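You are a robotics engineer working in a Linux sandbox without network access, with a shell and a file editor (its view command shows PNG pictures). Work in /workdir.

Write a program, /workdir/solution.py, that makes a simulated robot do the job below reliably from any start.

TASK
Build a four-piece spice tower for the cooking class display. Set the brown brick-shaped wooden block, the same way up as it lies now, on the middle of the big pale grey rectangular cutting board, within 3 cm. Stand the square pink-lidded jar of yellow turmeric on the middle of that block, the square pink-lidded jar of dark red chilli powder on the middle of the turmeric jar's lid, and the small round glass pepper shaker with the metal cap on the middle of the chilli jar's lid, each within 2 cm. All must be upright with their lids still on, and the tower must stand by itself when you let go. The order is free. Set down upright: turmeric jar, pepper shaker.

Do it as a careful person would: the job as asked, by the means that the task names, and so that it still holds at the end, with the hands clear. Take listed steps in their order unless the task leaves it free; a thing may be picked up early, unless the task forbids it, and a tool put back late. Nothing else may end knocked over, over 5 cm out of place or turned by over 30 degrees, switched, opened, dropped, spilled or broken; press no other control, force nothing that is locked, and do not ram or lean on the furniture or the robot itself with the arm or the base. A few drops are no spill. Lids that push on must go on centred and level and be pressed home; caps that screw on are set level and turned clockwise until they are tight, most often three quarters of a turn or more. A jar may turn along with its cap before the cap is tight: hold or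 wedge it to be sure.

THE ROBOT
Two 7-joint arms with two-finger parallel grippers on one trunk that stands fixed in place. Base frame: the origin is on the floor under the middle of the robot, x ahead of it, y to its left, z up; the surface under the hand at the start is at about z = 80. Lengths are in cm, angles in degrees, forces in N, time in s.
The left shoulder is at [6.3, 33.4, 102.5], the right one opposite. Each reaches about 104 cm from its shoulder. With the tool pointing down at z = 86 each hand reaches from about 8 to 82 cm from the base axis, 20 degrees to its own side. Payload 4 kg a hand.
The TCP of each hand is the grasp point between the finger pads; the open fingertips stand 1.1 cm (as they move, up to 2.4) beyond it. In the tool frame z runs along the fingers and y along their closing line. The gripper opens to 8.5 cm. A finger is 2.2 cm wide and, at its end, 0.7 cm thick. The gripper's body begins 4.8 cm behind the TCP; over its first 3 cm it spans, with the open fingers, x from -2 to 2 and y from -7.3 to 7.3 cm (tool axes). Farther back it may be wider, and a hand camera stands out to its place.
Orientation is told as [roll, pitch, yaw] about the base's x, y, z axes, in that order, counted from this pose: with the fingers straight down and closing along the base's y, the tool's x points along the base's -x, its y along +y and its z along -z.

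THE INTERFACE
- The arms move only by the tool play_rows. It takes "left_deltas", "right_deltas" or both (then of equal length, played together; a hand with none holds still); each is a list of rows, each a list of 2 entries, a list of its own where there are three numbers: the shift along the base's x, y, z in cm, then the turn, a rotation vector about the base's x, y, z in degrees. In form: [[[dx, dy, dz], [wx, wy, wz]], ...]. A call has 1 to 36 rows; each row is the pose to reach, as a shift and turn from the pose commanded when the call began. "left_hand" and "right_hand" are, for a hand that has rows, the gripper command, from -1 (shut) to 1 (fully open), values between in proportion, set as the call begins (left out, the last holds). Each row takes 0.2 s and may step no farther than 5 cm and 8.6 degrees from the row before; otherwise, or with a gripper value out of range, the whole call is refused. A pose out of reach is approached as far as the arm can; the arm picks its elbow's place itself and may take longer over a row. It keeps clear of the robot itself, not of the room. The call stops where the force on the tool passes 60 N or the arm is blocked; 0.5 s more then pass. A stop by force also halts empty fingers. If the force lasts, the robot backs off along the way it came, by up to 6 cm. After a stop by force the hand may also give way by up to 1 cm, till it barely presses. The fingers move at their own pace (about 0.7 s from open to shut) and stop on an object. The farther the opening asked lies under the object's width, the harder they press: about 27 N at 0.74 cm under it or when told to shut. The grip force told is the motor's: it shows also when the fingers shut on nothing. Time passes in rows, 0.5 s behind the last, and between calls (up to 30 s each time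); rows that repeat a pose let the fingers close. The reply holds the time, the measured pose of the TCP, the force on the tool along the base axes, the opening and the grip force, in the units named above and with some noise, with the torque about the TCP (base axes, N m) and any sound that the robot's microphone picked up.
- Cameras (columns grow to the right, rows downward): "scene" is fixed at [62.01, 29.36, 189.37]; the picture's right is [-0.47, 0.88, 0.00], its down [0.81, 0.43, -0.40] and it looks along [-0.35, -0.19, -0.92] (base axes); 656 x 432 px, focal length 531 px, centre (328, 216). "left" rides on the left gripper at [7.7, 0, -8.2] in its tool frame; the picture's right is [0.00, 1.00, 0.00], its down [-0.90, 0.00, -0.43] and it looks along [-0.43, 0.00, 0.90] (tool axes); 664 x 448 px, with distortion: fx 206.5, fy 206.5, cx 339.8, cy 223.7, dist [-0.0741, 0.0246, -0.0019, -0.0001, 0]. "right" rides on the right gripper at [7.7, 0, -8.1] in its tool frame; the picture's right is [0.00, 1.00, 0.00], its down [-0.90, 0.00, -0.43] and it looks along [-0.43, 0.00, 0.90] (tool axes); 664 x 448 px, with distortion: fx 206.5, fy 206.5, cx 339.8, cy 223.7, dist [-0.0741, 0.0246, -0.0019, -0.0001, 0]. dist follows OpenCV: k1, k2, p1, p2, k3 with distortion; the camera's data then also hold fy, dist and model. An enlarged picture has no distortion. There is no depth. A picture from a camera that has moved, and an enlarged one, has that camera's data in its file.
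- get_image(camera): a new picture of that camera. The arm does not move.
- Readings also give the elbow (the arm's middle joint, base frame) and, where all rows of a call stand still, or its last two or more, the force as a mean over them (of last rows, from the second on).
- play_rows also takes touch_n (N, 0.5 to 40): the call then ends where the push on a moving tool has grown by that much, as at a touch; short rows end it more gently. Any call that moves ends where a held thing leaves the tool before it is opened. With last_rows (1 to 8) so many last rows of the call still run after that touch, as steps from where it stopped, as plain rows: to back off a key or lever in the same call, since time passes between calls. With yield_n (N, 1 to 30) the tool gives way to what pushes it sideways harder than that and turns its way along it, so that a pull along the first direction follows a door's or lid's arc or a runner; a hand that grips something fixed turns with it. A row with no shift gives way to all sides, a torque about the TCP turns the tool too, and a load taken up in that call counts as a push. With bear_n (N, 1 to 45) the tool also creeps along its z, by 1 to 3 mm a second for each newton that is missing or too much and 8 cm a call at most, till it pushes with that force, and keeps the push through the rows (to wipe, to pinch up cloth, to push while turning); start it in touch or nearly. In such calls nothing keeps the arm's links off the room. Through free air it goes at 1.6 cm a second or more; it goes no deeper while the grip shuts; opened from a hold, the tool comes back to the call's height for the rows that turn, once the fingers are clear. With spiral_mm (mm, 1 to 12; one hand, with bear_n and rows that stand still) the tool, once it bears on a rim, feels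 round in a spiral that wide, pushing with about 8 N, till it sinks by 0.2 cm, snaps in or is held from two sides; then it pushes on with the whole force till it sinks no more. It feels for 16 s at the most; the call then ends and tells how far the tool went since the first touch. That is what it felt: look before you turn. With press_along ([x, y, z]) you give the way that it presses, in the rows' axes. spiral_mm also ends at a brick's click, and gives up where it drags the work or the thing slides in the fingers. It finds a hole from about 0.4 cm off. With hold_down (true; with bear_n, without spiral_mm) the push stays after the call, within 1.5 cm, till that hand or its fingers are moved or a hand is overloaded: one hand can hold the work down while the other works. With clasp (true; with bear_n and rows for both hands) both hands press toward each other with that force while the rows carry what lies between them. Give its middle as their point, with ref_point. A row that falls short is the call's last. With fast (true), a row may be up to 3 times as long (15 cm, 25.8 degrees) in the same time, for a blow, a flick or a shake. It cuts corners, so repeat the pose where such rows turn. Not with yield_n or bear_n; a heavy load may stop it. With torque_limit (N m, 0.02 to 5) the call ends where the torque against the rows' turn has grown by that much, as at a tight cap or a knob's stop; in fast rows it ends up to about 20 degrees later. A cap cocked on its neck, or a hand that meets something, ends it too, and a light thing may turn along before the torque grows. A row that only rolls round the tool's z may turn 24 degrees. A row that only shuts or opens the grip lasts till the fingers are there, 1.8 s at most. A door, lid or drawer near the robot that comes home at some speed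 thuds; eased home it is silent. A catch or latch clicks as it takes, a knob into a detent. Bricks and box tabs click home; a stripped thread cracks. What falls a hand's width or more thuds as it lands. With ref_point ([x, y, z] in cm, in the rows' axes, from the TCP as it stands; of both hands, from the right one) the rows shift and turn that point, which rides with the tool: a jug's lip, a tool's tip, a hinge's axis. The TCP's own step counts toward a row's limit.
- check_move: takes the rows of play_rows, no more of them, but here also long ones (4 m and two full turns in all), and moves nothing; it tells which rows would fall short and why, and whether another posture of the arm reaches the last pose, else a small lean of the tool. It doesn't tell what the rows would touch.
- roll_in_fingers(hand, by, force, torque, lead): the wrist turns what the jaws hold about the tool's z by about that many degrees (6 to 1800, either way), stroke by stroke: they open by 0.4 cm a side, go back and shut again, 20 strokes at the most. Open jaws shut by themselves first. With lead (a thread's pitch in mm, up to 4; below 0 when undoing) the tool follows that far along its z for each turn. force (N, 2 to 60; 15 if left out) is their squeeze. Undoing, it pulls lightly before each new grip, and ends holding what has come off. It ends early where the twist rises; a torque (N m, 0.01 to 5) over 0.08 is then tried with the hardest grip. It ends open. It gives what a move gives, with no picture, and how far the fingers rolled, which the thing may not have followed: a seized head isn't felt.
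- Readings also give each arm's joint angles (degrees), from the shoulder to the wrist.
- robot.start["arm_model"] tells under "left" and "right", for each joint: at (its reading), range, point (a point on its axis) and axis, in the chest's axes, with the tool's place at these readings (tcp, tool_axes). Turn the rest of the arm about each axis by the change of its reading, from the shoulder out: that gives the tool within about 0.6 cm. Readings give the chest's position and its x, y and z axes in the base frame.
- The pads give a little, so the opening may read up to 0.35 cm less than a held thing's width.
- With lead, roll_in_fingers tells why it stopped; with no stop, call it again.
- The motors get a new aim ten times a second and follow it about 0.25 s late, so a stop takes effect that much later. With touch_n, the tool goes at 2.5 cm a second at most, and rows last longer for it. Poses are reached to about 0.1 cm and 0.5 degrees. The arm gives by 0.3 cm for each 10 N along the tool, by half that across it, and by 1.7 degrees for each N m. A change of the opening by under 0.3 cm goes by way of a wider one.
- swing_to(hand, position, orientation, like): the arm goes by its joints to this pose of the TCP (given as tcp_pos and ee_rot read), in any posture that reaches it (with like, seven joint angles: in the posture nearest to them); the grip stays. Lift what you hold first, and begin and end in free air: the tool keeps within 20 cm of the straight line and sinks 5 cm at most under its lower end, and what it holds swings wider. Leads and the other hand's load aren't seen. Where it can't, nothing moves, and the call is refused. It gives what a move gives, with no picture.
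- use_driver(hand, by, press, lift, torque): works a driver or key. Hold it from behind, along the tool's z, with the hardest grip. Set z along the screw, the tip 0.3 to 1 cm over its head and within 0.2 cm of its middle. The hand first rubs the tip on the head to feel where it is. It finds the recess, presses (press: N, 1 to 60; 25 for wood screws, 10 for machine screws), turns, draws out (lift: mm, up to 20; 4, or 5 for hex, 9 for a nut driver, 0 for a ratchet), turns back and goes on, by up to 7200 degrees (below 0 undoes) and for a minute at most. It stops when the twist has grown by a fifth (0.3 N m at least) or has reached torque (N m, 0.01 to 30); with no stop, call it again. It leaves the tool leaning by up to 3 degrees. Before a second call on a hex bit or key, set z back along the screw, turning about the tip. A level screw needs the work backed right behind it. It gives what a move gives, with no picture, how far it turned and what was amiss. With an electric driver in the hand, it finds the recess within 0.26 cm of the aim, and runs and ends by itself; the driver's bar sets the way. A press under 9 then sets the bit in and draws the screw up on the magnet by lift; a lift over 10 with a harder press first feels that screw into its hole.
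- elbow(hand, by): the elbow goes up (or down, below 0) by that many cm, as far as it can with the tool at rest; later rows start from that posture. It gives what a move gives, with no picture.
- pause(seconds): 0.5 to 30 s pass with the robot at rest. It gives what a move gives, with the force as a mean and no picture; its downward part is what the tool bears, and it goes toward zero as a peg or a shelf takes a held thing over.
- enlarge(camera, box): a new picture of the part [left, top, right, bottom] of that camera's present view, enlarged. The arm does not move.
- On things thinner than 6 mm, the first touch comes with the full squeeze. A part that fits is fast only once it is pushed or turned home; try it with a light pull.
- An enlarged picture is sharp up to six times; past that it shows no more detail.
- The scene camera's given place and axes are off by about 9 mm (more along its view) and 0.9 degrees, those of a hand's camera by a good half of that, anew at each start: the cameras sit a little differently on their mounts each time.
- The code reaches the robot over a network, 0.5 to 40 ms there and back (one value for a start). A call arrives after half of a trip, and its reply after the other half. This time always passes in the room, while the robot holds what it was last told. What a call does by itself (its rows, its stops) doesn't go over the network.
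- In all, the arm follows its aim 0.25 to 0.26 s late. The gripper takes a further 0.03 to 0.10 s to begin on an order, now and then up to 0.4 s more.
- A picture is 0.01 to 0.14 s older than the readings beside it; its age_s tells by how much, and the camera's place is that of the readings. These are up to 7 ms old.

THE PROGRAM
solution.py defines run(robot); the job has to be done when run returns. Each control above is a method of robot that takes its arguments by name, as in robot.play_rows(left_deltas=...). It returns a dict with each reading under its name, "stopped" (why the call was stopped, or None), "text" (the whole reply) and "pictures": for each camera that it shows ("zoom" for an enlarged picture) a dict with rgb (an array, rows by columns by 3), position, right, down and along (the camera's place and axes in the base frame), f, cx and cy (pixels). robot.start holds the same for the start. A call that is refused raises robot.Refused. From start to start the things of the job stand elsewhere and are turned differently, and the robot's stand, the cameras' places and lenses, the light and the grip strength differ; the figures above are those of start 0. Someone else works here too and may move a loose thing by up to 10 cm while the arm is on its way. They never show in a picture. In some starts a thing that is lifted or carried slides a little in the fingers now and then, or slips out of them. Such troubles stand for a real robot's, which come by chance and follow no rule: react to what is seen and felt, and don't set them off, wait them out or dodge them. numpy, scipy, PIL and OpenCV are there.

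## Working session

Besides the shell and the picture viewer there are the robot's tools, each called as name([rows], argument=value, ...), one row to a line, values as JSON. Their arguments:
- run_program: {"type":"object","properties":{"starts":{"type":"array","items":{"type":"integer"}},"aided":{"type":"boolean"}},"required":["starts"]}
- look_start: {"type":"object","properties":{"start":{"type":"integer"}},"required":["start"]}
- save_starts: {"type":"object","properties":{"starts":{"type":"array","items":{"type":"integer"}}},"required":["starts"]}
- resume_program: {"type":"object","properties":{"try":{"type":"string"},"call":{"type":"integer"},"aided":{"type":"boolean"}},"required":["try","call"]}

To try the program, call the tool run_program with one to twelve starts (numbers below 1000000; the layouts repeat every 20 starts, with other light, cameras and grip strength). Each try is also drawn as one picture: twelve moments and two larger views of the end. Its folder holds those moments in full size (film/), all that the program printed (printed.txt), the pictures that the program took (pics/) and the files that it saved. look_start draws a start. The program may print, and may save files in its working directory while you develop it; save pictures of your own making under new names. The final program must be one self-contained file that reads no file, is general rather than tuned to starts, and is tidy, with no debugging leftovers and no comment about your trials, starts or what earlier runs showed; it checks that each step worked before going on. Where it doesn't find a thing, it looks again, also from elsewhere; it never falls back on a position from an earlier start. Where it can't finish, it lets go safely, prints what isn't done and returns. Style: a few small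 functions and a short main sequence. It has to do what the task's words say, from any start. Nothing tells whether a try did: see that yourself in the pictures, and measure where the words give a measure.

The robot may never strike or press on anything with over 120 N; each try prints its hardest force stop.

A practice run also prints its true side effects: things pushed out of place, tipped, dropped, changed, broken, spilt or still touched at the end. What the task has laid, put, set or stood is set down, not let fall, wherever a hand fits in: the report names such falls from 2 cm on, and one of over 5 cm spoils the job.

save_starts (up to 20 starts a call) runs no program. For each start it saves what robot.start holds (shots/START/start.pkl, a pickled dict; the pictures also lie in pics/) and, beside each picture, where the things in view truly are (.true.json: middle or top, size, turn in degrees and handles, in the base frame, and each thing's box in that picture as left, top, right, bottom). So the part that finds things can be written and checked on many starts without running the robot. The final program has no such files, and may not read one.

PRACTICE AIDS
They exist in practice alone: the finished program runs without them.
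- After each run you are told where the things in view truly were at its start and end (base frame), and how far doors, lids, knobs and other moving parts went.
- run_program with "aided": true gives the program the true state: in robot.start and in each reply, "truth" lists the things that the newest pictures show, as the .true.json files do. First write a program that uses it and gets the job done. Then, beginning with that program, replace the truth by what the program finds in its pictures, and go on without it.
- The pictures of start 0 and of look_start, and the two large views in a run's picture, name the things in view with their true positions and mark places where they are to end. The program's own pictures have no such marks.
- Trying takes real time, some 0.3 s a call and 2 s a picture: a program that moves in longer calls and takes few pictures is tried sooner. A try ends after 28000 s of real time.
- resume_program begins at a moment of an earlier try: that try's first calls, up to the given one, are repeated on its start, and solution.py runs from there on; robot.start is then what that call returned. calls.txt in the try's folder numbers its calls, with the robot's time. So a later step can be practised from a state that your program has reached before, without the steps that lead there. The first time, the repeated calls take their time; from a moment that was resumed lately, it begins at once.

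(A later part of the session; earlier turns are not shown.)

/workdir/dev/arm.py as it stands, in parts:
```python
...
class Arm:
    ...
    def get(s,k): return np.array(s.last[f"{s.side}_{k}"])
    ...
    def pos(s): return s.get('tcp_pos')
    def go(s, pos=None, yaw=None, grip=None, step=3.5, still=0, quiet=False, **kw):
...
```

run_program(starts=[0,10,12,13], aided=true)

```text
start 0: the program ran to its end; ended at 130 s after 80 calls; force stops 0; side effects: none; picture: runs/003_start0/film.png
truly, at the start (base frame, cm): wooden display block middle [35.4, -6.8, 84.0], turned 90.0 degrees; board top [39.9, 41.9, 81.1], turned 98.0 degrees; turmeric jar middle [35.0, -22.0, 84.1], turned 90.0 degrees; chilli powder jar middle [60.0, -6.5, 83.5], turned 110.0 degrees; turmeric jar lid middle [35.0, -22.0, 87.6], turned 90.0 degrees; pepper shaker middle [50.0, -26.0, 82.6], turned 90.0 degrees; chilli powder jar lid middle [60.0, -6.5, 86.4], turned 110.0 degrees; shaker lid middle [50.0, -26.0, 84.9], turned 90.0 degrees
truly, at the end (base frame, cm): wooden display block middle [40.0, 7.1, 84.0], turned 93.0 degrees; board top [39.9, 41.9, 81.1], turned 98.0 degrees; turmeric jar middle [35.0, -22.0, 84.1], turned 90.0 degrees; chilli powder jar middle [60.0, -6.5, 83.5], turned 110.0 degrees; turmeric jar lid middle [35.0, -22.0, 87.6], turned 90.0 degrees; pepper shaker middle [50.0, -26.0, 82.6], turned 90.0 degrees; chilli powder jar lid middle [60.0, -6.5, 86.4], turned 110.0 degrees; shaker lid middle [50.0, -26.0, 84.9], turned 90.0 degrees; bamboo tray stand middle [79.8, 0.6, 92.3], turned 130.0 degrees
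.92 86.17] F [-0.7  0.3 -3.3] M [ 0.1  -0.05 -0.05] w 7.01 26.6 stopped in row 5 (left hand): the force on the tool changed  
       wooden d rel [  0.11  -0.04 -12.8 ] 90.0 0 [81.1, 89.1]
l t 78.2 [39.86 41.92 85.48] F [-0.5 -0.4  5.3] M [-0.1   0.06 -0.06] w 7.73 24.5  
l t 80.0 [39.81 41.91 88.08] F [-0.3  0.1 -3.8] M [-0.01 -0.03  0.  ] w 6.98 26.7  
       wooden d rel [-0.01 -0.01 -1.08] 90.0 0 [83.0, 91.0]
l t 82.8 [39.93 20.96 88.08] F [ 0.   0.  -3.8] M [ 0.02 -0.04 -0.03] w 6.98 26.5  
       wooden d rel [-0.03  0.04 -1.08] 90.0 0 [83.0, 91.0]
l t 85.6 [39.96 -0.05 88.24] F [-0.5 -0.3 -4.4] M [0.   0.01 0.  ] w 6.98 26.3  
       wooden d rel [ 0.04  0.05 -1.14] 90.0 0 [83.1, 91.2]
l t 88.0 [40.01 -0.05 85.05] F [ 0.1 -0.1 -4.3] M [0.02 0.02 0.04] w 6.98 26.7 stopped in row 7 (left hand): the force on the tool changed  
       wooden d rel [ -0.07  -0.01 -14.07] 90.0 0 [80.0, 88.0]
l t 98.6 [40.05 -0.02 84.55] F [-0.9  1.6  3. ] M [-0.08 -0.01 -0.06] w 7.54 25.3  
l t 100.4 [39.89  0.07 92.  ] F [-1.2 -0.5 -3.8] M [0.02 0.03 0.  ] w 7.0 26.5  
       wooden d rel [ 0.01 -0.07 -1.1 ] 90.0 0 [86.9, 94.9]
l t 103.2 [39.85 20.86 92.2 ] F [-0.1  0.1 -4.6] M [ 0.   -0.01 -0.04] w 7.0 25.9  
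       wooden d rel [ 0.05 -0.06 -1.1 ] 90.0 0 [87.1, 95.1]
l t 106.0 [39.99 42.07 92.23] F [ 0.4  0.2 -4.8] M [ 0.    0.01 -0.01] w 7.0 26.0  
       wooden d rel [ 0.01 -0.07 -1.03] 90.0 0 [87.1, 95.2]
l t 109.5 [39.99 42.   86.17] F [-0.5 -0.3 -3.8] M [-0.01 -0.03  0.01] w 7.0 26.0 stopped in row 11 (left hand): the force on the tool changed 
       wooden d rel [  0.07   0.03 -12.94] 90.0 0 [81.1, 89.1]
l t 119.8 [39.98 41.9  85.47] F [0.8 0.8 4.9] M [-0.23  0.09 -0.1 ] w 7.7 24.7  
l t 121.5 [40.   41.87 91.94] F [-0.4 -0.4 -4.4] M [ 0.01 -0.01 -0.03] w 7.01 26.0  
       wooden d rel [ 0.    0.03 -1.14] 90.0 1 [86.8, 94.9]
l t 124.4 [40.01 20.79 92.31] F [ 0.4 -0.1 -4.6] M [ 0.01 -0.01  0.04] w 7.01 26.3  
       wooden d rel [-0.01  0.11 -1.11] 90.0 1 [87.2, 95.3]
l t 127.1 [40.14  0.18 92.13] F [-0.8  0.2  0. ] M [0.02 0.05 0.01] w 0.01 20.5 stopped in row 11 (left hand): the held thing left the tool; 
       wooden d rel [-0.14  6.92 -8.13] 93.0 0 [80.0, 88.0]
t_elbow: [7.08, -35.37, 144.68]
left joints allow a turn about the tool's z of: [180.0, -280.0]
chest position: [0.01, -0.0, 102.49]
chest axes: [[1.0, 0.0, 0.0], [0.0, 1.0, 0.0], [0.0, 0.0, 1.0]]
stopped in row 11 (left hand): the held thing left the tool; the commanded pose is now the measured one

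start 10: the program ran to its end; ended at 130 s after 81 calls; force stops 0; side effects: none; picture: runs/003_start10/film.png
truly, at the start (base frame, cm): wooden display block middle [51.3, 5.9, 84.0], turned 90.0 degrees; board top [44.2, 33.5, 81.1], turned 12.0 degrees; turmeric jar middle [40.0, -17.0, 84.1], turned 90.0 degrees; chilli powder jar middle [65.0, -1.5, 83.5], turned 110.0 degrees; turmeric jar lid middle [40.0, -17.0, 87.6], turned 90.0 degrees; pepper shaker middle [55.0, -21.0, 82.6], turned 90.0 degrees; chilli powder jar lid middle [65.0, -1.5, 86.4], turned 110.0 degrees; plastic board middle [44.2, 33.5, 80.5], turned 12.0 degrees; shaker lid middle [55.0, -21.0, 84.9], turned 90.0 degrees
truly, at the end (base frame, cm): wooden display block middle [40.1, 0.0, 84.0], turned 90.0 degrees; board top [44.2, 33.5, 81.1], turned 12.0 degrees; turmeric jar middle [40.0, -17.0, 84.1], turned 90.0 degrees; chilli powder jar middle [65.0, -1.5, 83.5], turned 110.0 degrees; turmeric jar lid middle [40.0, -17.0, 87.6], turned 90.0 degrees; pepper shaker middle [55.0, -21.0, 82.6], turned 90.0 degrees; chilli powder jar lid middle [65.0, -1.5, 86.4], turned 110.0 degrees; shaker lid middle [55.0, -21.0, 84.9], turned 90.0 degrees; plastic board middle [44.2, 33.5, 80.5], turned 12.0 degrees
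el [-0.01  0.1  -1.08] 90.0 0 [83.1, 91.1]
l t 63.1 [44.21 33.44 88.09] F [-0.3  0.2 -3.2] M [-0.02 -0.03 -0.01] w 6.99 38.2  
       wooden d rel [-0.01  0.06 -1.09] 90.0 0 [83.0, 91.0]
l t 65.0 [44.25 33.37 86.18] F [-0.9  0.1 -4.1] M [ 0.01 -0.02 -0.02] w 6.99 38.2 stopped in row 5 (left hand): the force on the tool changed  
       wooden d rel [  0.01   0.13 -12.89] 90.0 0 [81.1, 89.1]
l t 75.4 [44.24 33.28 85.56] F [-0.8  0.4  4.7] M [-0.04  0.04  0.04] w 7.58 36.5  
l t 77.1 [44.17 33.47 87.94] F [-0.7 -0.8 -3.6] M [ 0.   -0.01  0.01] w 7.0 38.7  
       wooden d rel [ 0.03  0.13 -1.04] 90.0 0 [82.9, 90.9]
l t 79.7 [42.14 16.71 88.29] F [-0.3  0.6 -3.9] M [-0.04 -0.01  0.01] w 7.0 38.7  
       wooden d rel [-0.04  0.09 -1.09] 90.0 0 [83.2, 91.3]
l t 82.3 [39.96  0.09 88.1 ] F [-0.4  0.8 -3.7] M [-0.04 -0.03  0.01] w 7.0 38.1  
       wooden d rel [ 0.04  0.11 -1.  ] 90.0 0 [83.0, 91.1]
l t 84.6 [39.93  0.09 85.06] F [-0.3 -0.4 -3. ] M [-0.03 -0.02 -0.01] w 7.0 38.4 stopped in row 7 (left hand): the force on the tool changed  
       wooden d rel [ -0.19   0.2  -13.94] 90.0 0 [80.0, 88.0]
l t 95.5 [39.87  0.21 84.44] F [ 0.4 -0.5  2.6] M [-0.05  0.04 -0.1 ] w 7.68 36.6  
l t 97.2 [39.66  0.35 92.06] F [-0.1 -0.2 -3.4] M [ 0.    0.04 -0.04] w 7.01 38.2  
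       wooden d rel [ 0.04 -0.05 -1.16] 90.0 0 [86.9, 95.0]
l t 99.8 [41.92 16.79 92.11] F [ 0.3 -0.3 -3.7] M [ 0.   -0.02 -0.01] w 7.01 38.0  
       wooden d rel [-0.02  0.01 -1.11] 90.0 0 [87.0, 95.0]
l t 102.3 [44.36 33.58 92.18] F [ 0.2  0.2 -4.2] M [-0.01 -0.01  0.  ] w 7.01 37.8  
       wooden d rel [ 0.04  0.02 -1.08] 90.0 0 [87.0, 95.1]
l t 105.8 [44.36 33.54 86.21] F [-0.1 -1.2 -2.5] M [ 0.04 -0.04  0.01] w 7.01 38.1 stopped in row 11 (left hand): the force on the tool changed 
       wooden d rel [ -0.07  -0.03 -12.99] 90.0 0 [81.1, 89.1]
l t 116.4 [44.51 33.59 85.45] F [-0.3  0.2  5.5] M [-0.03  0.06 -0.02] w 7.77 36.4  
l t 118.1 [44.3  33.6  91.93] F [ 0.8 -0.1 -4.3] M [-0.04  0.    0.01] w 7.01 38.5  
       wooden d rel [ 0.    0.   -1.13] 90.0 0 [86.8, 94.9]
l t 120.7 [42.06 16.79 92.29] F [ 0.3  0.2 -4.6] M [-0.01  0.03  0.  ] w 7.01 37.9  
       wooden d rel [ 0.04  0.01 -1.09] 90.0 0 [87.2, 95.2]
l t 123.3 [40.1   0.01 92.26] F [ 0.3  0.  -4.3] M [-0.01 -0.02 -0.03] w 7.01 37.7  
       wooden d rel [ 0.   -0.01 -1.06] 90.0 0 [87.1, 95.2]
l t 127.3 [40.14  0.01 85.08] F [-0.5 -0.3 -4. ] M [0.03 0.   0.02] w 7.01 37.9 stopped in row 13 (left hand): the force on the tool changed

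start 12: the program ran to its end; ended at 130 s after 81 calls; force stops 0; side effects: none; picture: runs/003_start12/film.png
truly, at the start (base frame, cm): wooden display block middle [26.6, 4.6, 84.0], turned 90.0 degrees; board top [39.7, 35.4, 81.1], turned -118.0 degrees; turmeric jar middle [35.0, -17.0, 84.1], turned 90.0 degrees; chilli powder jar middle [60.0, -1.5, 83.5], turned 110.0 degrees; turmeric jar lid middle [35.0, -17.0, 87.6], turned 90.0 degrees; pepper shaker middle [50.0, -21.0, 82.6], turned 90.0 degrees; chilli powder jar lid middle [60.0, -1.5, 86.4], turned 110.0 degrees; shaker lid middle [50.0, -21.0, 84.9], turned 90.0 degrees; plastic board middle [39.7, 35.4, 80.5], turned -118.0 degrees
truly, at the end (base frame, cm): wooden display block middle [39.9, -0.4, 84.0], turned 90.0 degrees; board top [39.7, 35.4, 81.1], turned -118.0 degrees; turmeric jar middle [35.0, -17.0, 84.1], turned 90.0 degrees; chilli powder jar middle [60.0, -1.5, 83.5], turned 110.0 degrees; turmeric jar lid middle [35.0, -17.0, 87.6], turned 90.0 degrees; pepper shaker middle [50.0, -21.0, 82.6], turned 90.0 degrees; chilli powder jar lid middle [60.0, -1.5, 86.4], turned 110.0 degrees; shaker lid middle [50.0, -21.0, 84.9], turned 90.0 degrees; plastic board middle [39.7, 35.4, 80.5], turned -118.0 degrees; bamboo tray stand middle [79.8, 5.6, 92.3], turned 130.0 degrees
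den d rel [ 0.04  0.06 -1.09] 90.0 0 [83.3, 91.3]
l t 62.8 [39.72 35.28 88.14] F [-0.2 -0.3 -4.4] M [ 0.01  0.   -0.02] w 7.0 20.3  
       wooden d rel [-0.02  0.02 -1.04] 90.0 0 [83.0, 91.1]
l t 64.7 [39.9  35.32 86.16] F [ 0.1  0.3 -2.6] M [-0.06  0.06 -0.01] w 7.0 20.8 stopped in row 5 (left hand): the force on the tool changed  
       wooden d rel [  0.18   0.17 -12.91] 90.0 0 [81.1, 89.1]
l t 75.5 [39.94 35.43 85.47] F [0.2 0.4 2.8] M [-0.08  0.01 -0.04] w 7.74 18.5  
l t 77.2 [39.8  35.7  87.88] F [-0.7  0.1 -3.5] M [ 0.03  0.01 -0.01] w 6.98 20.6  
       wooden d rel [ 0.   -0.1  -1.08] 90.0 0 [82.8, 90.9]
l t 79.8 [40.01 17.68 88.46] F [ 0.2 -0.2 -3.9] M [ 0.03 -0.01  0.03] w 6.98 20.7  
       wooden d rel [-0.01 -0.08 -1.06] 90.0 0 [83.4, 91.4]
l t 82.4 [39.85  0.19 88.06] F [ 0.5  0.3 -4.4] M [ 0.04  0.02 -0.03] w 6.98 20.8  
       wooden d rel [-0.05 -0.09 -1.06] 90.0 0 [83.0, 91.0]
l t 84.7 [39.87  0.05 85.06] F [-0.2 -0.4 -2.3] M [-0.05  0.03 -0.01] w 6.98 20.0 stopped in row 7 (left hand): the force on the tool changed  
       wooden d rel [  0.08  -0.04 -13.96] 90.0 0 [80.0, 88.0]
l t 95.4 [39.91 -0.13 84.2 ] F [ 0.  -0.9  4.4] M [ 0.08  0.07 -0.03] w 7.97 17.3  
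l t 97.2 [39.86 -0.16 92.11] F [ 0.1  0.5 -3.3] M [ 0.   -0.01 -0.02] w 7.03 20.6  
       wooden d rel [ 0.04  0.06 -2.01] 90.0 1 [85.9, 94.2]
l t 99.8 [39.94 17.78 92.19] F [-0.3  0.3 -4.4] M [-0.01  0.03 -0.03] w 7.03 20.2  
       wooden d rel [-0.04  0.12 -1.99] 90.0 1 [86.0, 94.3]
l t 102.4 [39.58 35.29 92.14] F [-0.6  0.5 -4.2] M [0.02 0.02 0.01] w 7.03 20.3  
       wooden d rel [ 0.02  0.01 -2.04] 90.0 1 [86.0, 94.2]
l t 105.5 [39.7  35.43 87.23] F [-0.2  0.3 -3.3] M [-0.01  0.    0.02] w 7.03 20.2 stopped in row 10 (left hand): the force on the tool changed 
       wooden d rel [  0.02   0.3  -12.97] 90.0 0 [81.1, 89.1]
l t 115.9 [39.65 35.89 85.61] F [0.  1.4 4.4] M [0.03 0.12 0.12] w 7.58 19.1  
l t 117.7 [39.61 35.58 91.94] F [ 0.7 -0.9 -4.4] M [-0.01 -0.02  0.04] w 7.01 20.3  
       wooden d rel [-0.01 -0.38 -1.04] 90.0 0 [86.8, 94.9]
l t 120.3 [40.08 17.63 92.13] F [ 0.4 -0.2 -4.3] M [ 0.02  0.01 -0.03] w 7.01 20.4  
       wooden d rel [ 0.02 -0.43 -1.13] 90.0 1 [87.0, 95.1]
l t 122.8 [39.81  0.03 92.12] F [ 0.   0.7 -3.9] M [ 0.03 -0.01 -0.02] w 7.01 20.9  
       wooden d rel [-0.01 -0.33 -1.12] 90.0 0 [87.0, 95.1]
l t 126.8 [39.85 -0.03 85.08] F [-1.1  0.9 -1.4] M [-0.09  0.09 -0.04] w 7.01 21.0 stopped in row 13 (left hand): the force on the tool changed

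start 13: the program ran to its end; ended at 125 s after 80 calls; force stops 0; side effects: none; picture: runs/003_start13/film.png
truly, at the start (base frame, cm): wooden display block middle [34.0, 6.4, 84.0], turned 90.0 degrees; board top [44.7, 39.9, 81.1], turned 88.0 degrees; turmeric jar middle [40.0, -22.0, 84.1], turned 90.0 degrees; chilli powder jar middle [65.0, -6.5, 83.5], turned 110.0 degrees; turmeric jar lid middle [40.0, -22.0, 87.6], turned 90.0 degrees; pepper shaker middle [55.0, -26.0, 82.6], turned 90.0 degrees; chilli powder jar lid middle [65.0, -6.5, 86.4], turned 110.0 degrees; shaker lid middle [55.0, -26.0, 84.9], turned 90.0 degrees; plastic board middle [44.7, 39.9, 80.5], turned 88.0 degrees
truly, at the end (base frame, cm): wooden display block middle [40.0, 0.1, 84.0], turned 90.0 degrees; board top [44.7, 39.9, 81.1], turned 88.0 degrees; turmeric jar middle [40.0, -22.0, 84.1], turned 90.0 degrees; chilli powder jar middle [65.0, -6.5, 83.5], turned 110.0 degrees; turmeric jar lid middle [40.0, -22.0, 87.6], turned 90.0 degrees; pepper shaker middle [55.0, -26.0, 82.6], turned 90.0 degrees; chilli powder jar lid middle [65.0, -6.5, 86.4], turned 110.0 degrees; shaker lid middle [55.0, -26.0, 84.9], turned 90.0 degrees; plastic board middle [44.7, 39.9, 80.5], turned 88.0 degrees
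9.86 86.17] F [ 0.4 -0.2 -3.1] M [-0.03  0.03 -0.01] w 6.97 21.3 stopped in row 5 (left hand): the force on the tool changed  
       wooden d rel [  0.14   0.17 -12.95] 90.0 0 [81.1, 89.1]
l t 74.2 [44.94 39.87 85.42] F [-1.1  1.1  5. ] M [-0.1   0.07 -0.04] w 7.79 18.3  
l t 75.9 [44.94 40.16 87.94] F [-0.6 -0.8 -4. ] M [-0.02 -0.01  0.03] w 7.01 20.1  
       wooden d rel [-0.04  0.14 -1.04] 90.0 0 [82.9, 90.9]
l t 78.7 [42.48 20.15 88.2 ] F [-0.1  0.6 -2.9] M [ 0.03 -0.04  0.02] w 7.07 20.9  
       wooden d rel [ 0.12  3.75 -3.1 ] 89.0 0 [81.1, 89.1]
l t 81.5 [39.79 -0.14 88.22] F [ 0.4 -0.5 -4. ] M [-0.14 -0.01  0.  ] w 6.98 20.8  
       wooden d rel [ 0.01  3.44 -3.52] 90.0 6 [80.1, 89.3]
l t 82.5 [39.85 -0.15 88.07] F [ 0.  -0.6 -4.7] M [-0.13 -0.04  0.03] w 6.98 21.0 stopped in row 2 (left hand): the force on the tool changed  
       wooden d rel [ -0.16   3.98 -13.95] 90.0 0 [80.0, 88.0]
l t 93.2 [39.91  3.78 84.28] F [-0.3  0.8  3.6] M [-0.05  0.1   0.06] w 7.82 17.7  
l t 94.9 [40.    3.99 92.18] F [ 0.2 -0.7 -5.2] M [ 0.01 -0.04 -0.02] w 6.96 20.3  
       wooden d rel [ 0.   -0.09 -1.28] 90.0 0 [86.9, 94.9]
l t 97.5 [42.32 21.84 92.15] F [-0.1 -0.5 -4.2] M [0.01 0.   0.02] w 6.96 20.9  
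       wooden d rel [-0.02 -0.04 -1.25] 90.0 0 [86.9, 94.9]
l t 100.2 [44.67 39.91 92.14] F [-0.3 -0.9  0.1] M [0.02 0.01 0.02] w 0.0 15.4 stopped in row 10 (left hand): the held thing left the tool; 
       wooden d rel [-0.47 -4.31 -7.04] 90.0 0 [81.1, 89.1]
_elbow: [7.24, -34.94, 144.37]
left joints allow a turn about the tool's z of: [150.0, -350.0]
chest position: [-0.02, 0.01, 102.49]
chest axes: [[1.0, 0.0, 0.0], [0.0, 1.0, 0.0], [0.0, 0.0, 1.0]]
stopped in row 10 (left hand): the held thing left the tool; the commanded pose is now the measured one
       wooden d rel [ -0.52  -4.29 -12.99] 90.0 0 [81.1, 89.1]
l t 110.7 [44.35 35.61 85.62] F [-0.5  0.8  2.8] M [-0.02  0.05 -0.02] w 7.55 19.2  
l t 112.4 [44.13 35.56 92.05] F [-1.   0.1 -3.7] M [0.   0.01 0.01] w 6.99 21.0  
       wooden d rel [-0.03  0.04 -1.05] 90.0 0 [87.0, 95.0]
l t 115.0 [42.04 17.81 92.01] F [-0.3 -0.6 -3.2] M [0.01 0.02 0.  ] w 6.99 20.3  
       wooden d rel [-0.04  0.09 -1.01] 90.0 0 [86.9, 95.0]
l t 117.6 [39.95 -0.1  92.39] F [-0.4 -0.2 -3.9] M [0.02 0.02 0.  ] w 6.99 20.5  
       wooden d rel [ 0.05  0.   -1.09] 90.0 0 [87.3, 95.4]
l t 121.6 [39.95  0.07 85.07] F [ 0.2  0.5 -3.2] M [0.11 0.05 0.01] w 6.99 20.6 stopped in row 13 (left hand): the force on the tool changed
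```

```bash
cd /workdir; cat dev/arm.py > solution.py; cat >> solution.py <<'E'
def run(robot):
    L,R=Arm(robot,'left'),Arm(robot,'right')
    log=open('log.txt','w')
    def P(*a): print(*a,file=log,flush=True)
    def truth(n):
        for cam in ('right','scene','left'):
            T={t['name']:t for t in robot.get_image(camera=cam)['truth']}
            if n in T: return T[n]
    L.go([35,40,115],60,quiet=True)
    R.go([40,-25,112],-90,quiet=True)
    T0={t['name']:t for t in robot.start['truth']}
    for rep in range(3):
      for n,dz,H in (('pepper shaker',3,25),('chilli powder jar',3.9,17),('turmeric jar',5,10)):
        if n not in T0: continue
        c=T0[n]['centre']
        R.go([c[0],c[1],100],quiet=True)
        t=truth(n)
        if t is None or t['tilt']>20: continue
        if np.linalg.norm(np.array(t['centre'])-c)>.5: P('moved',n,c,t['centre'],R.last['clock'])
        c=t['centre']; T0[n]=t
        R.go([c[0],c[1],93],-90+(t['yaw']+45)%90-45,grip=1,quiet=True)
        R.go([c[0],c[1],80+dz],touch_n=6,quiet=True); R.go(grip=-1,still=2,quiet=True)
        t0=R.last['clock']; w=R.get('width')
        for k,p in enumerate(([0,0,3],[-3,0,3],[0,0,3],[0,0,H],[-4,0,H],[0,0,H],[0,0,3])):
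            r=R.go(np.array([c[0],c[1],80+dz])+p,quiet=True)
            if r['stopped']: break
        if R.get('width')>1:
            r=R.go([*R.pos[:2],78+dz],step=.8,touch_n=2.5,quiet=True)
            P(n[:6],'w',w,'ok, slid',round(R.pos[2]-80-dz,1),R.last['clock'])
        else:
            t=truth(n); T0[n]=t or T0[n]
            P(n[:6],'DROP leg',k,'dt',round(r['clock']-t0,1),'rise',round(R.pos[2]-80-dz,1),t and (np.array(t['centre'])-c,t['tilt'],t['foot_top_z']),r['stopped'],[k for k in r if 'sound' in k or 'heard' in k])
        R.go(grip=1,quiet=True); R.go([*R.pos[:2],100],quiet=True)
E
```

```text
(no output)
```

run_program(starts=[0,13,12,15,19,7], aided=true)

```text
start 0: the program ran to its end; ended at 221 s after 134 calls; force stops 0; side effects: chilli jar was dropped, not set down; picture: runs/004_start0/film.png
truly, at the start (base frame, cm): wooden display block middle [35.4, -6.8, 84.0], turned 90.0 degrees; board top [39.9, 41.9, 81.1], turned 98.0 degrees; turmeric jar middle [35.0, -22.0, 84.1], turned 90.0 degrees; chilli powder jar middle [60.0, -6.5, 83.5], turned 110.0 degrees; turmeric jar lid middle [35.0, -22.0, 87.6], turned 90.0 degrees; pepper shaker middle [50.0, -26.0, 82.6], turned 90.0 degrees; chilli powder jar lid middle [60.0, -6.5, 86.4], turned 110.0 degrees; shaker lid middle [50.0, -26.0, 84.9], turned 90.0 degrees
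truly, at the end (base frame, cm): wooden display block middle [35.4, -6.8, 84.0], turned 90.0 degrees; board top [39.9, 41.9, 81.1], turned 98.0 degrees; turmeric jar middle [34.3, -22.1, 84.1], turned 89.0 degrees; chilli powder jar middle [58.9, -7.2, 83.5], turned 110.0 degrees; turmeric jar lid middle [34.3, -22.1, 87.6], turned 89.0 degrees; pepper shaker middle [49.9, -25.8, 82.6], turned 90.0 degrees; chilli powder jar lid middle [58.9, -7.2, 86.4], turned 110.0 degrees; shaker lid middle [49.9, -25.8, 84.9], turned 90.0 degrees; plastic board middle [39.9, 41.9, 80.5], turned 98.0 degrees

start 13: the program ran to its end; ended at 225 s after 137 calls; force stops 0; side effects: none; picture: runs/004_start13/film.png
truly, at the start (base frame, cm): wooden display block middle [34.0, 6.4, 84.0], turned 90.0 degrees; board top [44.7, 39.9, 81.1], turned 88.0 degrees; turmeric jar middle [40.0, -22.0, 84.1], turned 90.0 degrees; chilli powder jar middle [65.0, -6.5, 83.5], turned 110.0 degrees; turmeric jar lid middle [40.0, -22.0, 87.6], turned 90.0 degrees; pepper shaker middle [55.0, -26.0, 82.6], turned 90.0 degrees; chilli powder jar lid middle [65.0, -6.5, 86.4], turned 110.0 degrees; shaker lid middle [55.0, -26.0, 84.9], turned 90.0 degrees; plastic board middle [44.7, 39.9, 80.5], turned 88.0 degrees
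truly, at the end (base frame, cm): wooden display block middle [34.0, 6.4, 84.0], turned 90.0 degrees; board top [44.7, 39.9, 81.1], turned 88.0 degrees; turmeric jar middle [40.1, -22.2, 84.1], turned 90.0 degrees; chilli powder jar middle [64.9, -6.4, 83.5], turned 110.0 degrees; turmeric jar lid middle [40.1, -22.2, 87.6], turned 90.0 degrees; pepper shaker middle [55.0, -25.8, 82.6], turned 90.0 degrees; chilli powder jar lid middle [64.9, -6.4, 86.4], turned 110.0 degrees; shaker lid middle [55.0, -25.8, 84.9], turned 90.0 degrees; plastic board middle [44.7, 39.9, 80.5], turned 88.0 degrees

start 12: the program ran to its end; ended at 227 s after 137 calls; force stops 0; side effects: none; picture: runs/004_start12/film.png
truly, at the start (base frame, cm): wooden display block middle [26.6, 4.6, 84.0], turned 90.0 degrees; board top [39.7, 35.4, 81.1], turned -118.0 degrees; turmeric jar middle [35.0, -17.0, 84.1], turned 90.0 degrees; chilli powder jar middle [60.0, -1.5, 83.5], turned 110.0 degrees; turmeric jar lid middle [35.0, -17.0, 87.6], turned 90.0 degrees; pepper shaker middle [50.0, -21.0, 82.6], turned 90.0 degrees; chilli powder jar lid middle [60.0, -1.5, 86.4], turned 110.0 degrees; shaker lid middle [50.0, -21.0, 84.9], turned 90.0 degrees; plastic board middle [39.7, 35.4, 80.5], turned -118.0 degrees
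truly, at the end (base frame, cm): wooden display block middle [26.6, 4.6, 84.0], turned 90.0 degrees; board top [39.7, 35.4, 81.1], turned -118.0 degrees; turmeric jar middle [34.9, -16.9, 84.1], turned 90.0 degrees; chilli powder jar middle [60.2, -1.4, 83.5], turned 110.0 degrees; turmeric jar lid middle [34.9, -16.9, 87.6], turned 90.0 degrees; pepper shaker middle [50.0, -21.0, 82.6], turned 90.0 degrees; chilli powder jar lid middle [60.2, -1.4, 86.4], turned 110.0 degrees; shaker lid middle [50.0, -21.0, 84.9], turned 90.0 degrees; plastic board middle [39.7, 35.4, 80.5], turned -118.0 degrees

start 15: the program ran to its end; ended at 201 s after 137 calls; force stops 0; side effects: none; picture: runs/004_start15/film.png
truly, at the start (base frame, cm): wooden display block middle [28.8, -9.3, 84.0], turned 90.0 degrees; board top [55.8, 35.4, 81.1], turned 15.0 degrees; turmeric jar middle [40.0, -22.0, 84.1], turned 90.0 degrees; chilli powder jar middle [65.0, -6.5, 83.5], turned 110.0 degrees; turmeric jar lid middle [40.0, -22.0, 87.6], turned 90.0 degrees; pepper shaker middle [55.0, -26.0, 82.6], turned 90.0 degrees; chilli powder jar lid middle [65.0, -6.5, 86.4], turned 110.0 degrees; shaker lid middle [55.0, -26.0, 84.9], turned 90.0 degrees
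truly, at the end (base frame, cm): wooden display block middle [28.8, -9.3, 84.0], turned 90.0 degrees; board top [55.8, 35.4, 81.1], turned 15.0 degrees; turmeric jar middle [40.1, -22.4, 84.1], turned 90.0 degrees; chilli powder jar middle [63.8, -5.4, 83.5], turned 104.0 degrees; turmeric jar lid middle [40.1, -22.4, 87.6], turned 90.0 degrees; pepper shaker middle [55.4, -25.5, 82.6], turned 90.0 degrees; chilli powder jar lid middle [63.8, -5.4, 86.4], turned 104.0 degrees; shaker lid middle [55.4, -25.5, 84.9], turned 90.0 degrees; plastic board middle [55.8, 35.4, 80.5], turned 15.0 degrees

start 19: the program ran to its end; ended at 161 s after 102 calls; force stops 0; side effects: shaker tipped; shaker was dropped, not set down; picture: runs/004_start19/film.png
truly, at the start (base frame, cm): wooden display block middle [47.8, 5.9, 84.0], turned 90.0 degrees; board top [41.7, 46.1, 81.1], turned -106.0 degrees; turmeric jar middle [40.0, -22.0, 84.1], turned 90.0 degrees; chilli powder jar middle [65.0, -6.5, 83.5], turned 110.0 degrees; turmeric jar lid middle [40.0, -22.0, 87.6], turned 90.0 degrees; pepper shaker middle [55.0, -26.0, 82.6], turned 90.0 degrees; chilli powder jar lid middle [65.0, -6.5, 86.4], turned 110.0 degrees; shaker lid middle [55.0, -26.0, 84.9], turned 90.0 degrees
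truly, at the end (base frame, cm): wooden display block middle [47.8, 5.9, 84.0], turned 90.0 degrees; board top [41.7, 46.1, 81.1], turned -106.0 degrees; turmeric jar middle [40.1, -22.0, 84.1], turned 90.0 degrees; chilli powder jar middle [64.8, -4.2, 83.5], turned 28.0 degrees; turmeric jar lid middle [40.1, -22.0, 87.6], turned 90.0 degrees; pepper shaker middle [52.7, -26.3, 82.4], turned 95.0 degrees; chilli powder jar lid middle [64.8, -4.2, 86.4], turned 28.0 degrees; shaker lid middle [50.4, -26.5, 82.4], turned 95.0 degrees; plastic board middle [41.7, 46.1, 80.5], turned -106.0 degrees

start 7: the program ran to its end; ended at 217 s after 134 calls; force stops 0; side effects: shaker was dropped, not set down; picture: runs/004_start7/film.png
truly, at the start (base frame, cm): wooden display block middle [24.1, -7.0, 84.0], turned 90.0 degrees; board top [38.2, 46.1, 81.1], turned -81.0 degrees; turmeric jar middle [35.0, -22.0, 84.1], turned 90.0 degrees; chilli powder jar middle [60.0, -6.5, 83.5], turned 110.0 degrees; turmeric jar lid middle [35.0, -22.0, 87.6], turned 90.0 degrees; pepper shaker middle [50.0, -26.0, 82.6], turned 90.0 degrees; chilli powder jar lid middle [60.0, -6.5, 86.4], turned 110.0 degrees; shaker lid middle [50.0, -26.0, 84.9], turned 90.0 degrees; plastic board middle [38.2, 46.1, 80.5], turned -81.0 degrees; bamboo tray stand middle [79.8, 0.6, 92.3], turned 130.0 degrees
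truly, at the end (base frame, cm): wooden display block middle [24.1, -7.0, 84.0], turned 90.0 degrees; board top [38.2, 46.1, 81.1], turned -81.0 degrees; turmeric jar middle [35.1, -21.6, 84.1], turned 90.0 degrees; chilli powder jar middle [60.1, -6.4, 83.5], turned 110.0 degrees; turmeric jar lid middle [35.1, -21.6, 87.6], turned 90.0 degrees; pepper shaker middle [52.8, -26.1, 82.6], turned 90.0 degrees; chilli powder jar lid middle [60.1, -6.4, 86.4], turned 110.0 degrees; shaker lid middle [52.8, -26.1, 84.9], turned 90.0 degrees; plastic board middle [38.2, 46.1, 80.5], turned -81.0 degrees
```

```bash
cd /workdir; for d in runs/004_*; do echo $d; cat $d/log.txt; done
```

```text
runs/004_start0
pepper w 4.65 ok, slid -0.0 29.2
chilli w 7.27 ok, slid -0.1 54.3
turmer w 7.26 ok, slid 3.1 76.8
pepper w 4.7 ok, slid 0.4 102.3
chilli w 7.28 ok, slid 0.5 126.8
moved turmeric jar [35.0, -22.0, 84.1] [34.3, -22.2, 84.1] 132.7
turmer w 7.34 ok, slid -0.1 149.9
pepper w 4.66 ok, slid 0.1 175.1
chilli DROP leg 3 dt 5.8 rise 17.2 (array([-1.2, -0.5,  0. ]), 0, [80.0, 87.1]) stopped in row 6 (right hand): the held thing left the tool; the commanded pose is now the measured one ['heard']
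turmer w 7.27 ok, slid -0.0 217.4
runs/004_start12
pepper w 4.67 ok, slid -0.0 28.1
chilli w 7.26 ok, slid -0.1 53.4
turmer w 7.29 ok, slid 0.0 76.9
pepper w 4.7 ok, slid 0.0 102.6
chilli w 7.3 ok, slid -0.1 127.5
turmer w 7.26 ok, slid 0.2 150.7
pepper w 4.67 ok, slid 0.0 176.0
chilli w 7.26 ok, slid 0.1 200.9
turmer w 7.28 ok, slid -0.0 224.2
runs/004_start13
pepper w 4.69 ok, slid -0.1 28.9
chilli w 7.29 ok, slid 0.1 53.8
turmer w 7.29 ok, slid -0.0 76.9
pepper w 4.67 ok, slid 0.7 101.7
chilli w 7.3 ok, slid 0.7 126.3
turmer w 7.3 ok, slid -0.0 149.3
pepper w 4.68 ok, slid 1.2 173.8
chilli w 7.32 ok, slid -0.1 198.3
turmer w 7.29 ok, slid 0.1 221.5
runs/004_start15
pepper w 4.65 ok, slid 0.2 28.9
chilli DROP leg 6 dt 5.4 rise 7.7 (array([0., 0., 0.]), 0, [80.0, 87.1]) None []
turmer w 7.28 ok, slid 0.5 66.9
pepper w 4.68 ok, slid 0.9 91.3
chilli DROP leg 6 dt 5.6 rise 5.9 (array([0.1, 0.6, 0. ]), 0, [80.0, 87.1]) None []
turmer w 7.34 ok, slid 0.1 129.7
pepper w 4.68 ok, slid -0.1 154.4
moved chilli powder jar [65.1, -5.9, 83.5] [63.8, -6.0, 83.5] 159.8
chilli w 6.63 ok, slid 3.0 176.1
turmer w 7.38 ok, slid 0.1 197.7
runs/004_start19
pepper DROP leg 3 dt 5.5 rise 19.9 (array([-2.3, -0.3, -0.2]), 90, [79.9, 84.9]) stopped in row 8 (right hand): the held thing left the tool; the commanded pose is now the measured one []
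chilli w 7.26 ok, slid 0.1 46.1
turmer w 7.29 ok, slid -0.0 69.3
chilli DROP leg 3 dt 6.2 rise 16.9 (array([-0.4,  3.1,  0. ]), 0, [80.0, 87.1]) stopped in row 6 (right hand): the held thing left the tool; the commanded pose is now the measured one ['heard']
turmer w 7.28 ok, slid 0.1 113.2
chilli DROP leg 3 dt 5.7 rise 17.0 (array([ 0.2, -0.7,  0. ]), 0, [80.0, 87.1]) stopped in row 6 (right hand): the held thing left the tool; the commanded pose is now the measured one []
turmer w 7.31 ok, slid -0.1 157.9
runs/004_start7
pepper w 4.68 ok, slid 0.7 27.7
chilli w 7.27 ok, slid 0.2 52.4
turmer w 7.32 ok, slid -0.0 75.3
pepper w 4.66 ok, slid 0.6 100.2
chilli w 7.3 ok, slid 0.6 124.7
turmer w 7.29 ok, slid -0.0 147.6
pepper DROP leg 3 dt 6.2 rise 25.0 (array([ 2.8, -0.2,  0. ]), 0, [80.0, 85.2]) stopped in row 9 (right hand): the held thing left the tool; the commanded pose is now the measured one ['heard']
chilli w 7.27 ok, slid 0.6 190.7
turmer w 7.27 ok, slid 0.2 213.5
```

```bash
cd /workdir; sed -n 17,36p runs/004_start15/calls.txt | tr '\n' ';'; ls runs/004_start15/pics | grep png | head -30 | tr '\n' ' '; ls runs/004_start19/pics | grep png | head -12 | tr '\n' ' '
```

```text
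17 32.3 s play_rows;18 35.1 s play_rows;19 35.1 s get_image;20 35.9 s play_rows;21 37.6 s play_rows;22 39.9 s play_rows;23 40.8 s play_rows;24 41.7 s play_rows;25 42.4 s play_rows;26 43.1 s play_rows;27 43.8 s play_rows;28 44.6 s play_rows;29 45.3 s play_rows;30 45.3 s get_image;31 47.2 s play_rows;32 47.9 s play_rows;33 50.6 s play_rows;34 50.6 s get_image;35 51.8 s play_rows;36 55.4 s play_rows;000_left.png 000_right.png 000_scene.png 005_right.png 024_right.png 037_right.png 042_right.png 060_right.png 079_right.png 092_right.png 097_right.png 115_right.png 133_right.png 150_right.png 000_left.png 000_right.png 000_scene.png 005_right.png 015_right.png 020_right.png 039_right.png 057_right.png 060_right.png 070_right.png 075_right.png 093_right.png 
```

View /workdir/runs/004_start15/film.png

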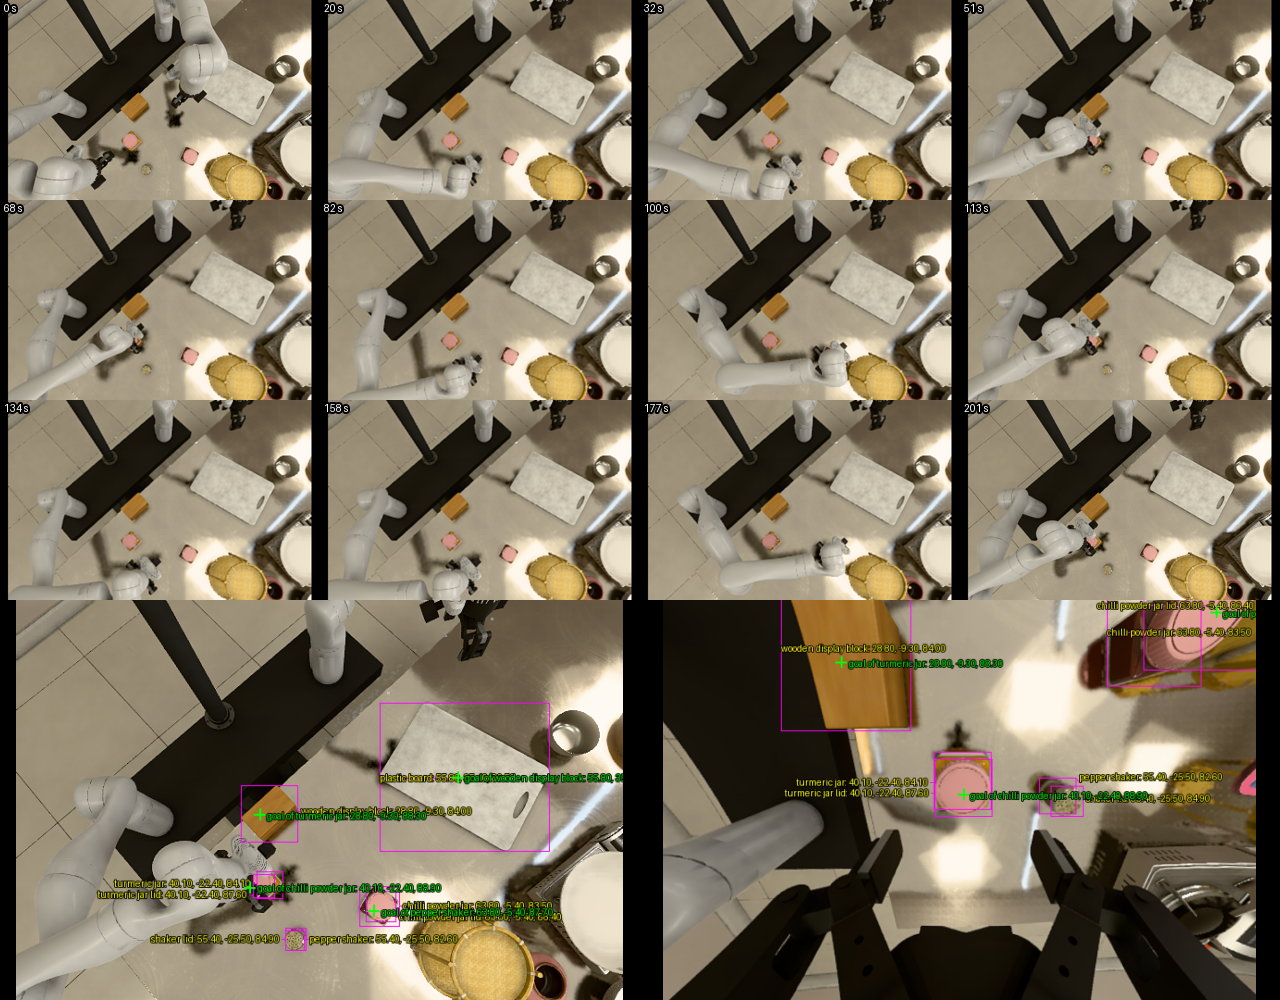

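```bash
cd /workdir; python3 -c "
import pickle
for s in range(20):
    d=pickle.load(open(f'shots/{s}/start.pkl','rb')); p=d['pictures']
    import numpy as np
    print(s,d['left_joint angles'][:5],d['right_joint angles'],np.round(p['left']['position']-d['left_tcp_pos'],1),np.round(p['left']['along'],2),p['left']['cx'],p['left']['cy'])
"
cat dev/arm.py > solution.py; cat >> solution.py <<'E'
import cv2
def project(p,X):
    d=np.atleast_2d(X)-p['position']; c=np.c_[d@p['right'],d@p['down'],d@p['along']]
    K=np.array([[p['f'],0,p['cx']],[0,p.get('fy',p['f']),p['cy']],[0,0,1]])
    return cv2.projectPoints(c,np.zeros(3),np.zeros(3),K,np.array(p.get('dist',np.zeros(5)),float))[0][:,0]
def run(robot):
    L,R=Arm(robot,'left'),Arm(robot,'right')
    log=open('log.txt','w')
    def P(*a): print(*a,file=log,flush=True)
    data=[]
    def snap(cam,tag,c=None,half=7):
        r=robot.get_image(camera=cam); p=r['pictures'][cam]
        data.append((tag,p,r['truth']))
        if c is not None:
            uv=project(p,np.array(c)+np.array([[1,1,0],[1,-1,0],[-1,1,0],[-1,-1,0]])*half)
            lo=np.maximum(uv.min(0),0); hi=np.minimum(uv.max(0),[663,447])
            z=robot.enlarge(camera=cam,box=[int(v) for v in (*lo,*hi)])
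            data.append((tag+' zoom',z['pictures']['zoom'],r['truth']))
        return {t['name']:t for t in r['truth']}
    def st(A,tag): P(tag,A.side,A.last['clock'],A.pos,A.get('ee_rot'),A.get('joint angles'),A.get('elbow'),A.last['stopped'])
    L.go(L.pos*[1,1,0]+[0,0,116],quiet=True); L.go([45,30,118],90,quiet=True); st(L,'a')
    L.last=robot.elbow(hand='left',by=20); st(L,'elbow')
    L.go([45,35,118],180,quiet=True); st(L,'b')
    R.go([48,-30,112],-90,quiet=True); st(R,'a')
    R.last=robot.elbow(hand='right',by=20); st(R,'elbow')
    R.go([45,-15,118],-180,quiet=True); st(R,'b')
    T={}
    for cam in ('scene','left','right'): T.update(snap(cam,'survey '+cam))
    snap('left','survey left',[43,35,81],25); snap('right','survey right',[47,-13,85],23)
    def look(A,n,top,yaw,half):
        c=np.array(T[n]['centre'])+np.r_[np.random.uniform(-1,1,2),0]; a=np.radians(yaw)
        A.go([c[0]+7.7*np.cos(a),c[1]+7.7*np.sin(a),top+13],yaw,quiet=True); st(A,n[:6])
        T.update(snap(A.side,n,[c[0],c[1],top],half))
    look(R,'pepper shaker',85.5,-180,5)
    look(R,'chilli powder jar',87.4,-160,7)
    look(R,'turmeric jar',88.6,-180,7)
    look(R,'turmeric jar',88.6,-90,7)
    R.go([45,-40,110],quiet=True); st(R,'park')
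    L.go([45,10,112],90,quiet=True)
    look(L,'wooden display block',88,90,8.5)
    pickle.dump(data,open('data.pkl','wb'))
E
```

```text
0 [39.6, 11.2, 1.0, 75.3, -0.2] [-21.6, 13.3, -51.2, 88.5, 10.4, 83.1, 149.9] [-7.7  0.1  8.1] [ 0.43  0.   -0.9 ] 339.8 223.7
1 [24.1, 12.8, -20.1, 76.5, 4.4] [115.2, -34.3, 74.1, 85.0, 33.9, 102.9, 144.3] [-7.8 -0.   8.1] [ 0.43  0.   -0.9 ] 339.8 223.7
2 [32.3, 13.9, -11.4, 74.6, 2.7] [-53.7, 13.7, -82.3, 87.5, 13.6, 90.6, 151.8] [-7.6  0.1  8.1] [ 0.43 -0.   -0.9 ] 339.8 223.7
3 [24.1, 36.9, -15.7, 47.0, 9.4] [-125.1, -20.2, -91.2, 84.0, -20.3, 95.1, -148.0] [-7.7  0.   8.1] [ 0.43 -0.   -0.9 ] 339.8 223.7
4 [18.4, 21.7, -21.1, 68.6, 7.7] [-38.6, 18.0, -77.5, 78.1, 17.7, 97.5, 144.2] [-7.7  0.1  8.2] [ 0.43  0.   -0.9 ] 339.8 223.7
5 [-8.0, 16.9, -44.1, 79.7, 11.7] [-39.1, 23.2, -84.3, 82.6, 23.1, 94.5, 137.2] [-7.6 -0.   8.1] [ 0.43  0.   -0.9 ] 339.8 223.7
6 [6.0, 18.9, -31.9, 74.8, 9.9] [-47.2, 28.1, -81.4, 82.5, 27.9, 92.6, 148.3] [-7.7  0.1  8.1] [ 0.43  0.   -0.9 ] 339.8 223.7
7 [0.8, 16.7, -34.0, 79.1, 9.2] [-42.7, 34.0, -84.9, 83.8, 33.9, 92.2, 140.4] [-7.7 -0.1  8.2] [ 0.43 -0.   -0.9 ] 339.8 223.7
8 [16.0, 21.1, -22.8, 72.1, 8.0] [125.6, -30.4, 70.8, 84.7, 29.6, 104.2, 130.3] [-7.7  0.1  8.1] [ 0.43  0.   -0.9 ] 339.8 223.7
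9 [41.0, 13.3, 0.5, 74.3, -0.1] [117.2, -36.6, 74.9, 89.0, 35.8, 99.7, 141.2] [-7.8 -0.   8.1] [ 0.43  0.   -0.9 ] 339.8 223.7
10 [-3.4, 16.4, -38.8, 77.7, 10.2] [10.7, 3.4, -22.4, 81.4, 1.3, 95.4, 147.1] [-7.8  0.1  8.2] [ 0.43 -0.   -0.9 ] 339.8 223.7
11 [27.8, 26.3, -15.1, 52.3, 6.8] [121.9, -17.4, 86.6, 86.3, 17.4, 94.5, 146.0] [-7.8 -0.   8.2] [ 0.43  0.   -0.9 ] 339.8 223.7
12 [-12.4, 15.1, -46.7, 77.0, 10.9] [-20.4, 14.3, -53.8, 77.3, 11.5, 94.0, 148.3] [-7.8 -0.1  8.1] [ 0.43 -0.   -0.9 ] 339.8 223.7
13 [1.1, 14.3, -29.3, 83.9, 7.1] [-16.0, 11.9, -45.4, 75.2, 8.5, 96.2, 152.1] [-7.7 -0.1  8.1] [ 0.43  0.   -0.9 ] 339.8 223.7
14 [19.3, 22.7, -20.7, 72.3, 7.9] [-22.8, 9.3, -47.9, 75.2, 6.9, 98.4, 156.4] [-7.8 -0.   8.2] [ 0.43  0.   -0.9 ] 339.8 223.7
15 [27.1, 23.3, -11.4, 60.2, 4.5] [120.3, -36.0, 76.4, 86.0, 35.7, 101.1, 141.0] [-7.7  0.   8.1] [ 0.43  0.   -0.9 ] 339.8 223.7
16 [15.8, 21.6, -23.3, 74.6, 8.4] [49.2, 21.9, 78.9, 90.8, -21.5, 85.0, -149.2] [-7.7  0.1  8.1] [ 0.43  0.   -0.9 ] 339.8 223.7
17 [21.9, 35.7, -17.2, 52.2, 9.9] [111.9, -37.3, 68.7, 87.6, 35.8, 104.6, 142.3] [-7.7 -0.   8.1] [ 0.43 -0.   -0.9 ] 339.8 223.7
18 [14.1, 20.6, -24.9, 71.2, 8.5] [-53.4, 30.5, -88.6, 85.6, 30.5, 93.0, 146.8] [-7.6  0.   8.2] [ 0.43 -0.   -0.9 ] 339.8 223.7
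19 [9.5, 17.0, -25.0, 71.5, 7.1] [-24.0, 16.6, -59.2, 85.0, 14.2, 86.4, 145.0] [-7.7 -0.1  8.2] [ 0.43  0.   -0.9 ] 339.8 223.7
```

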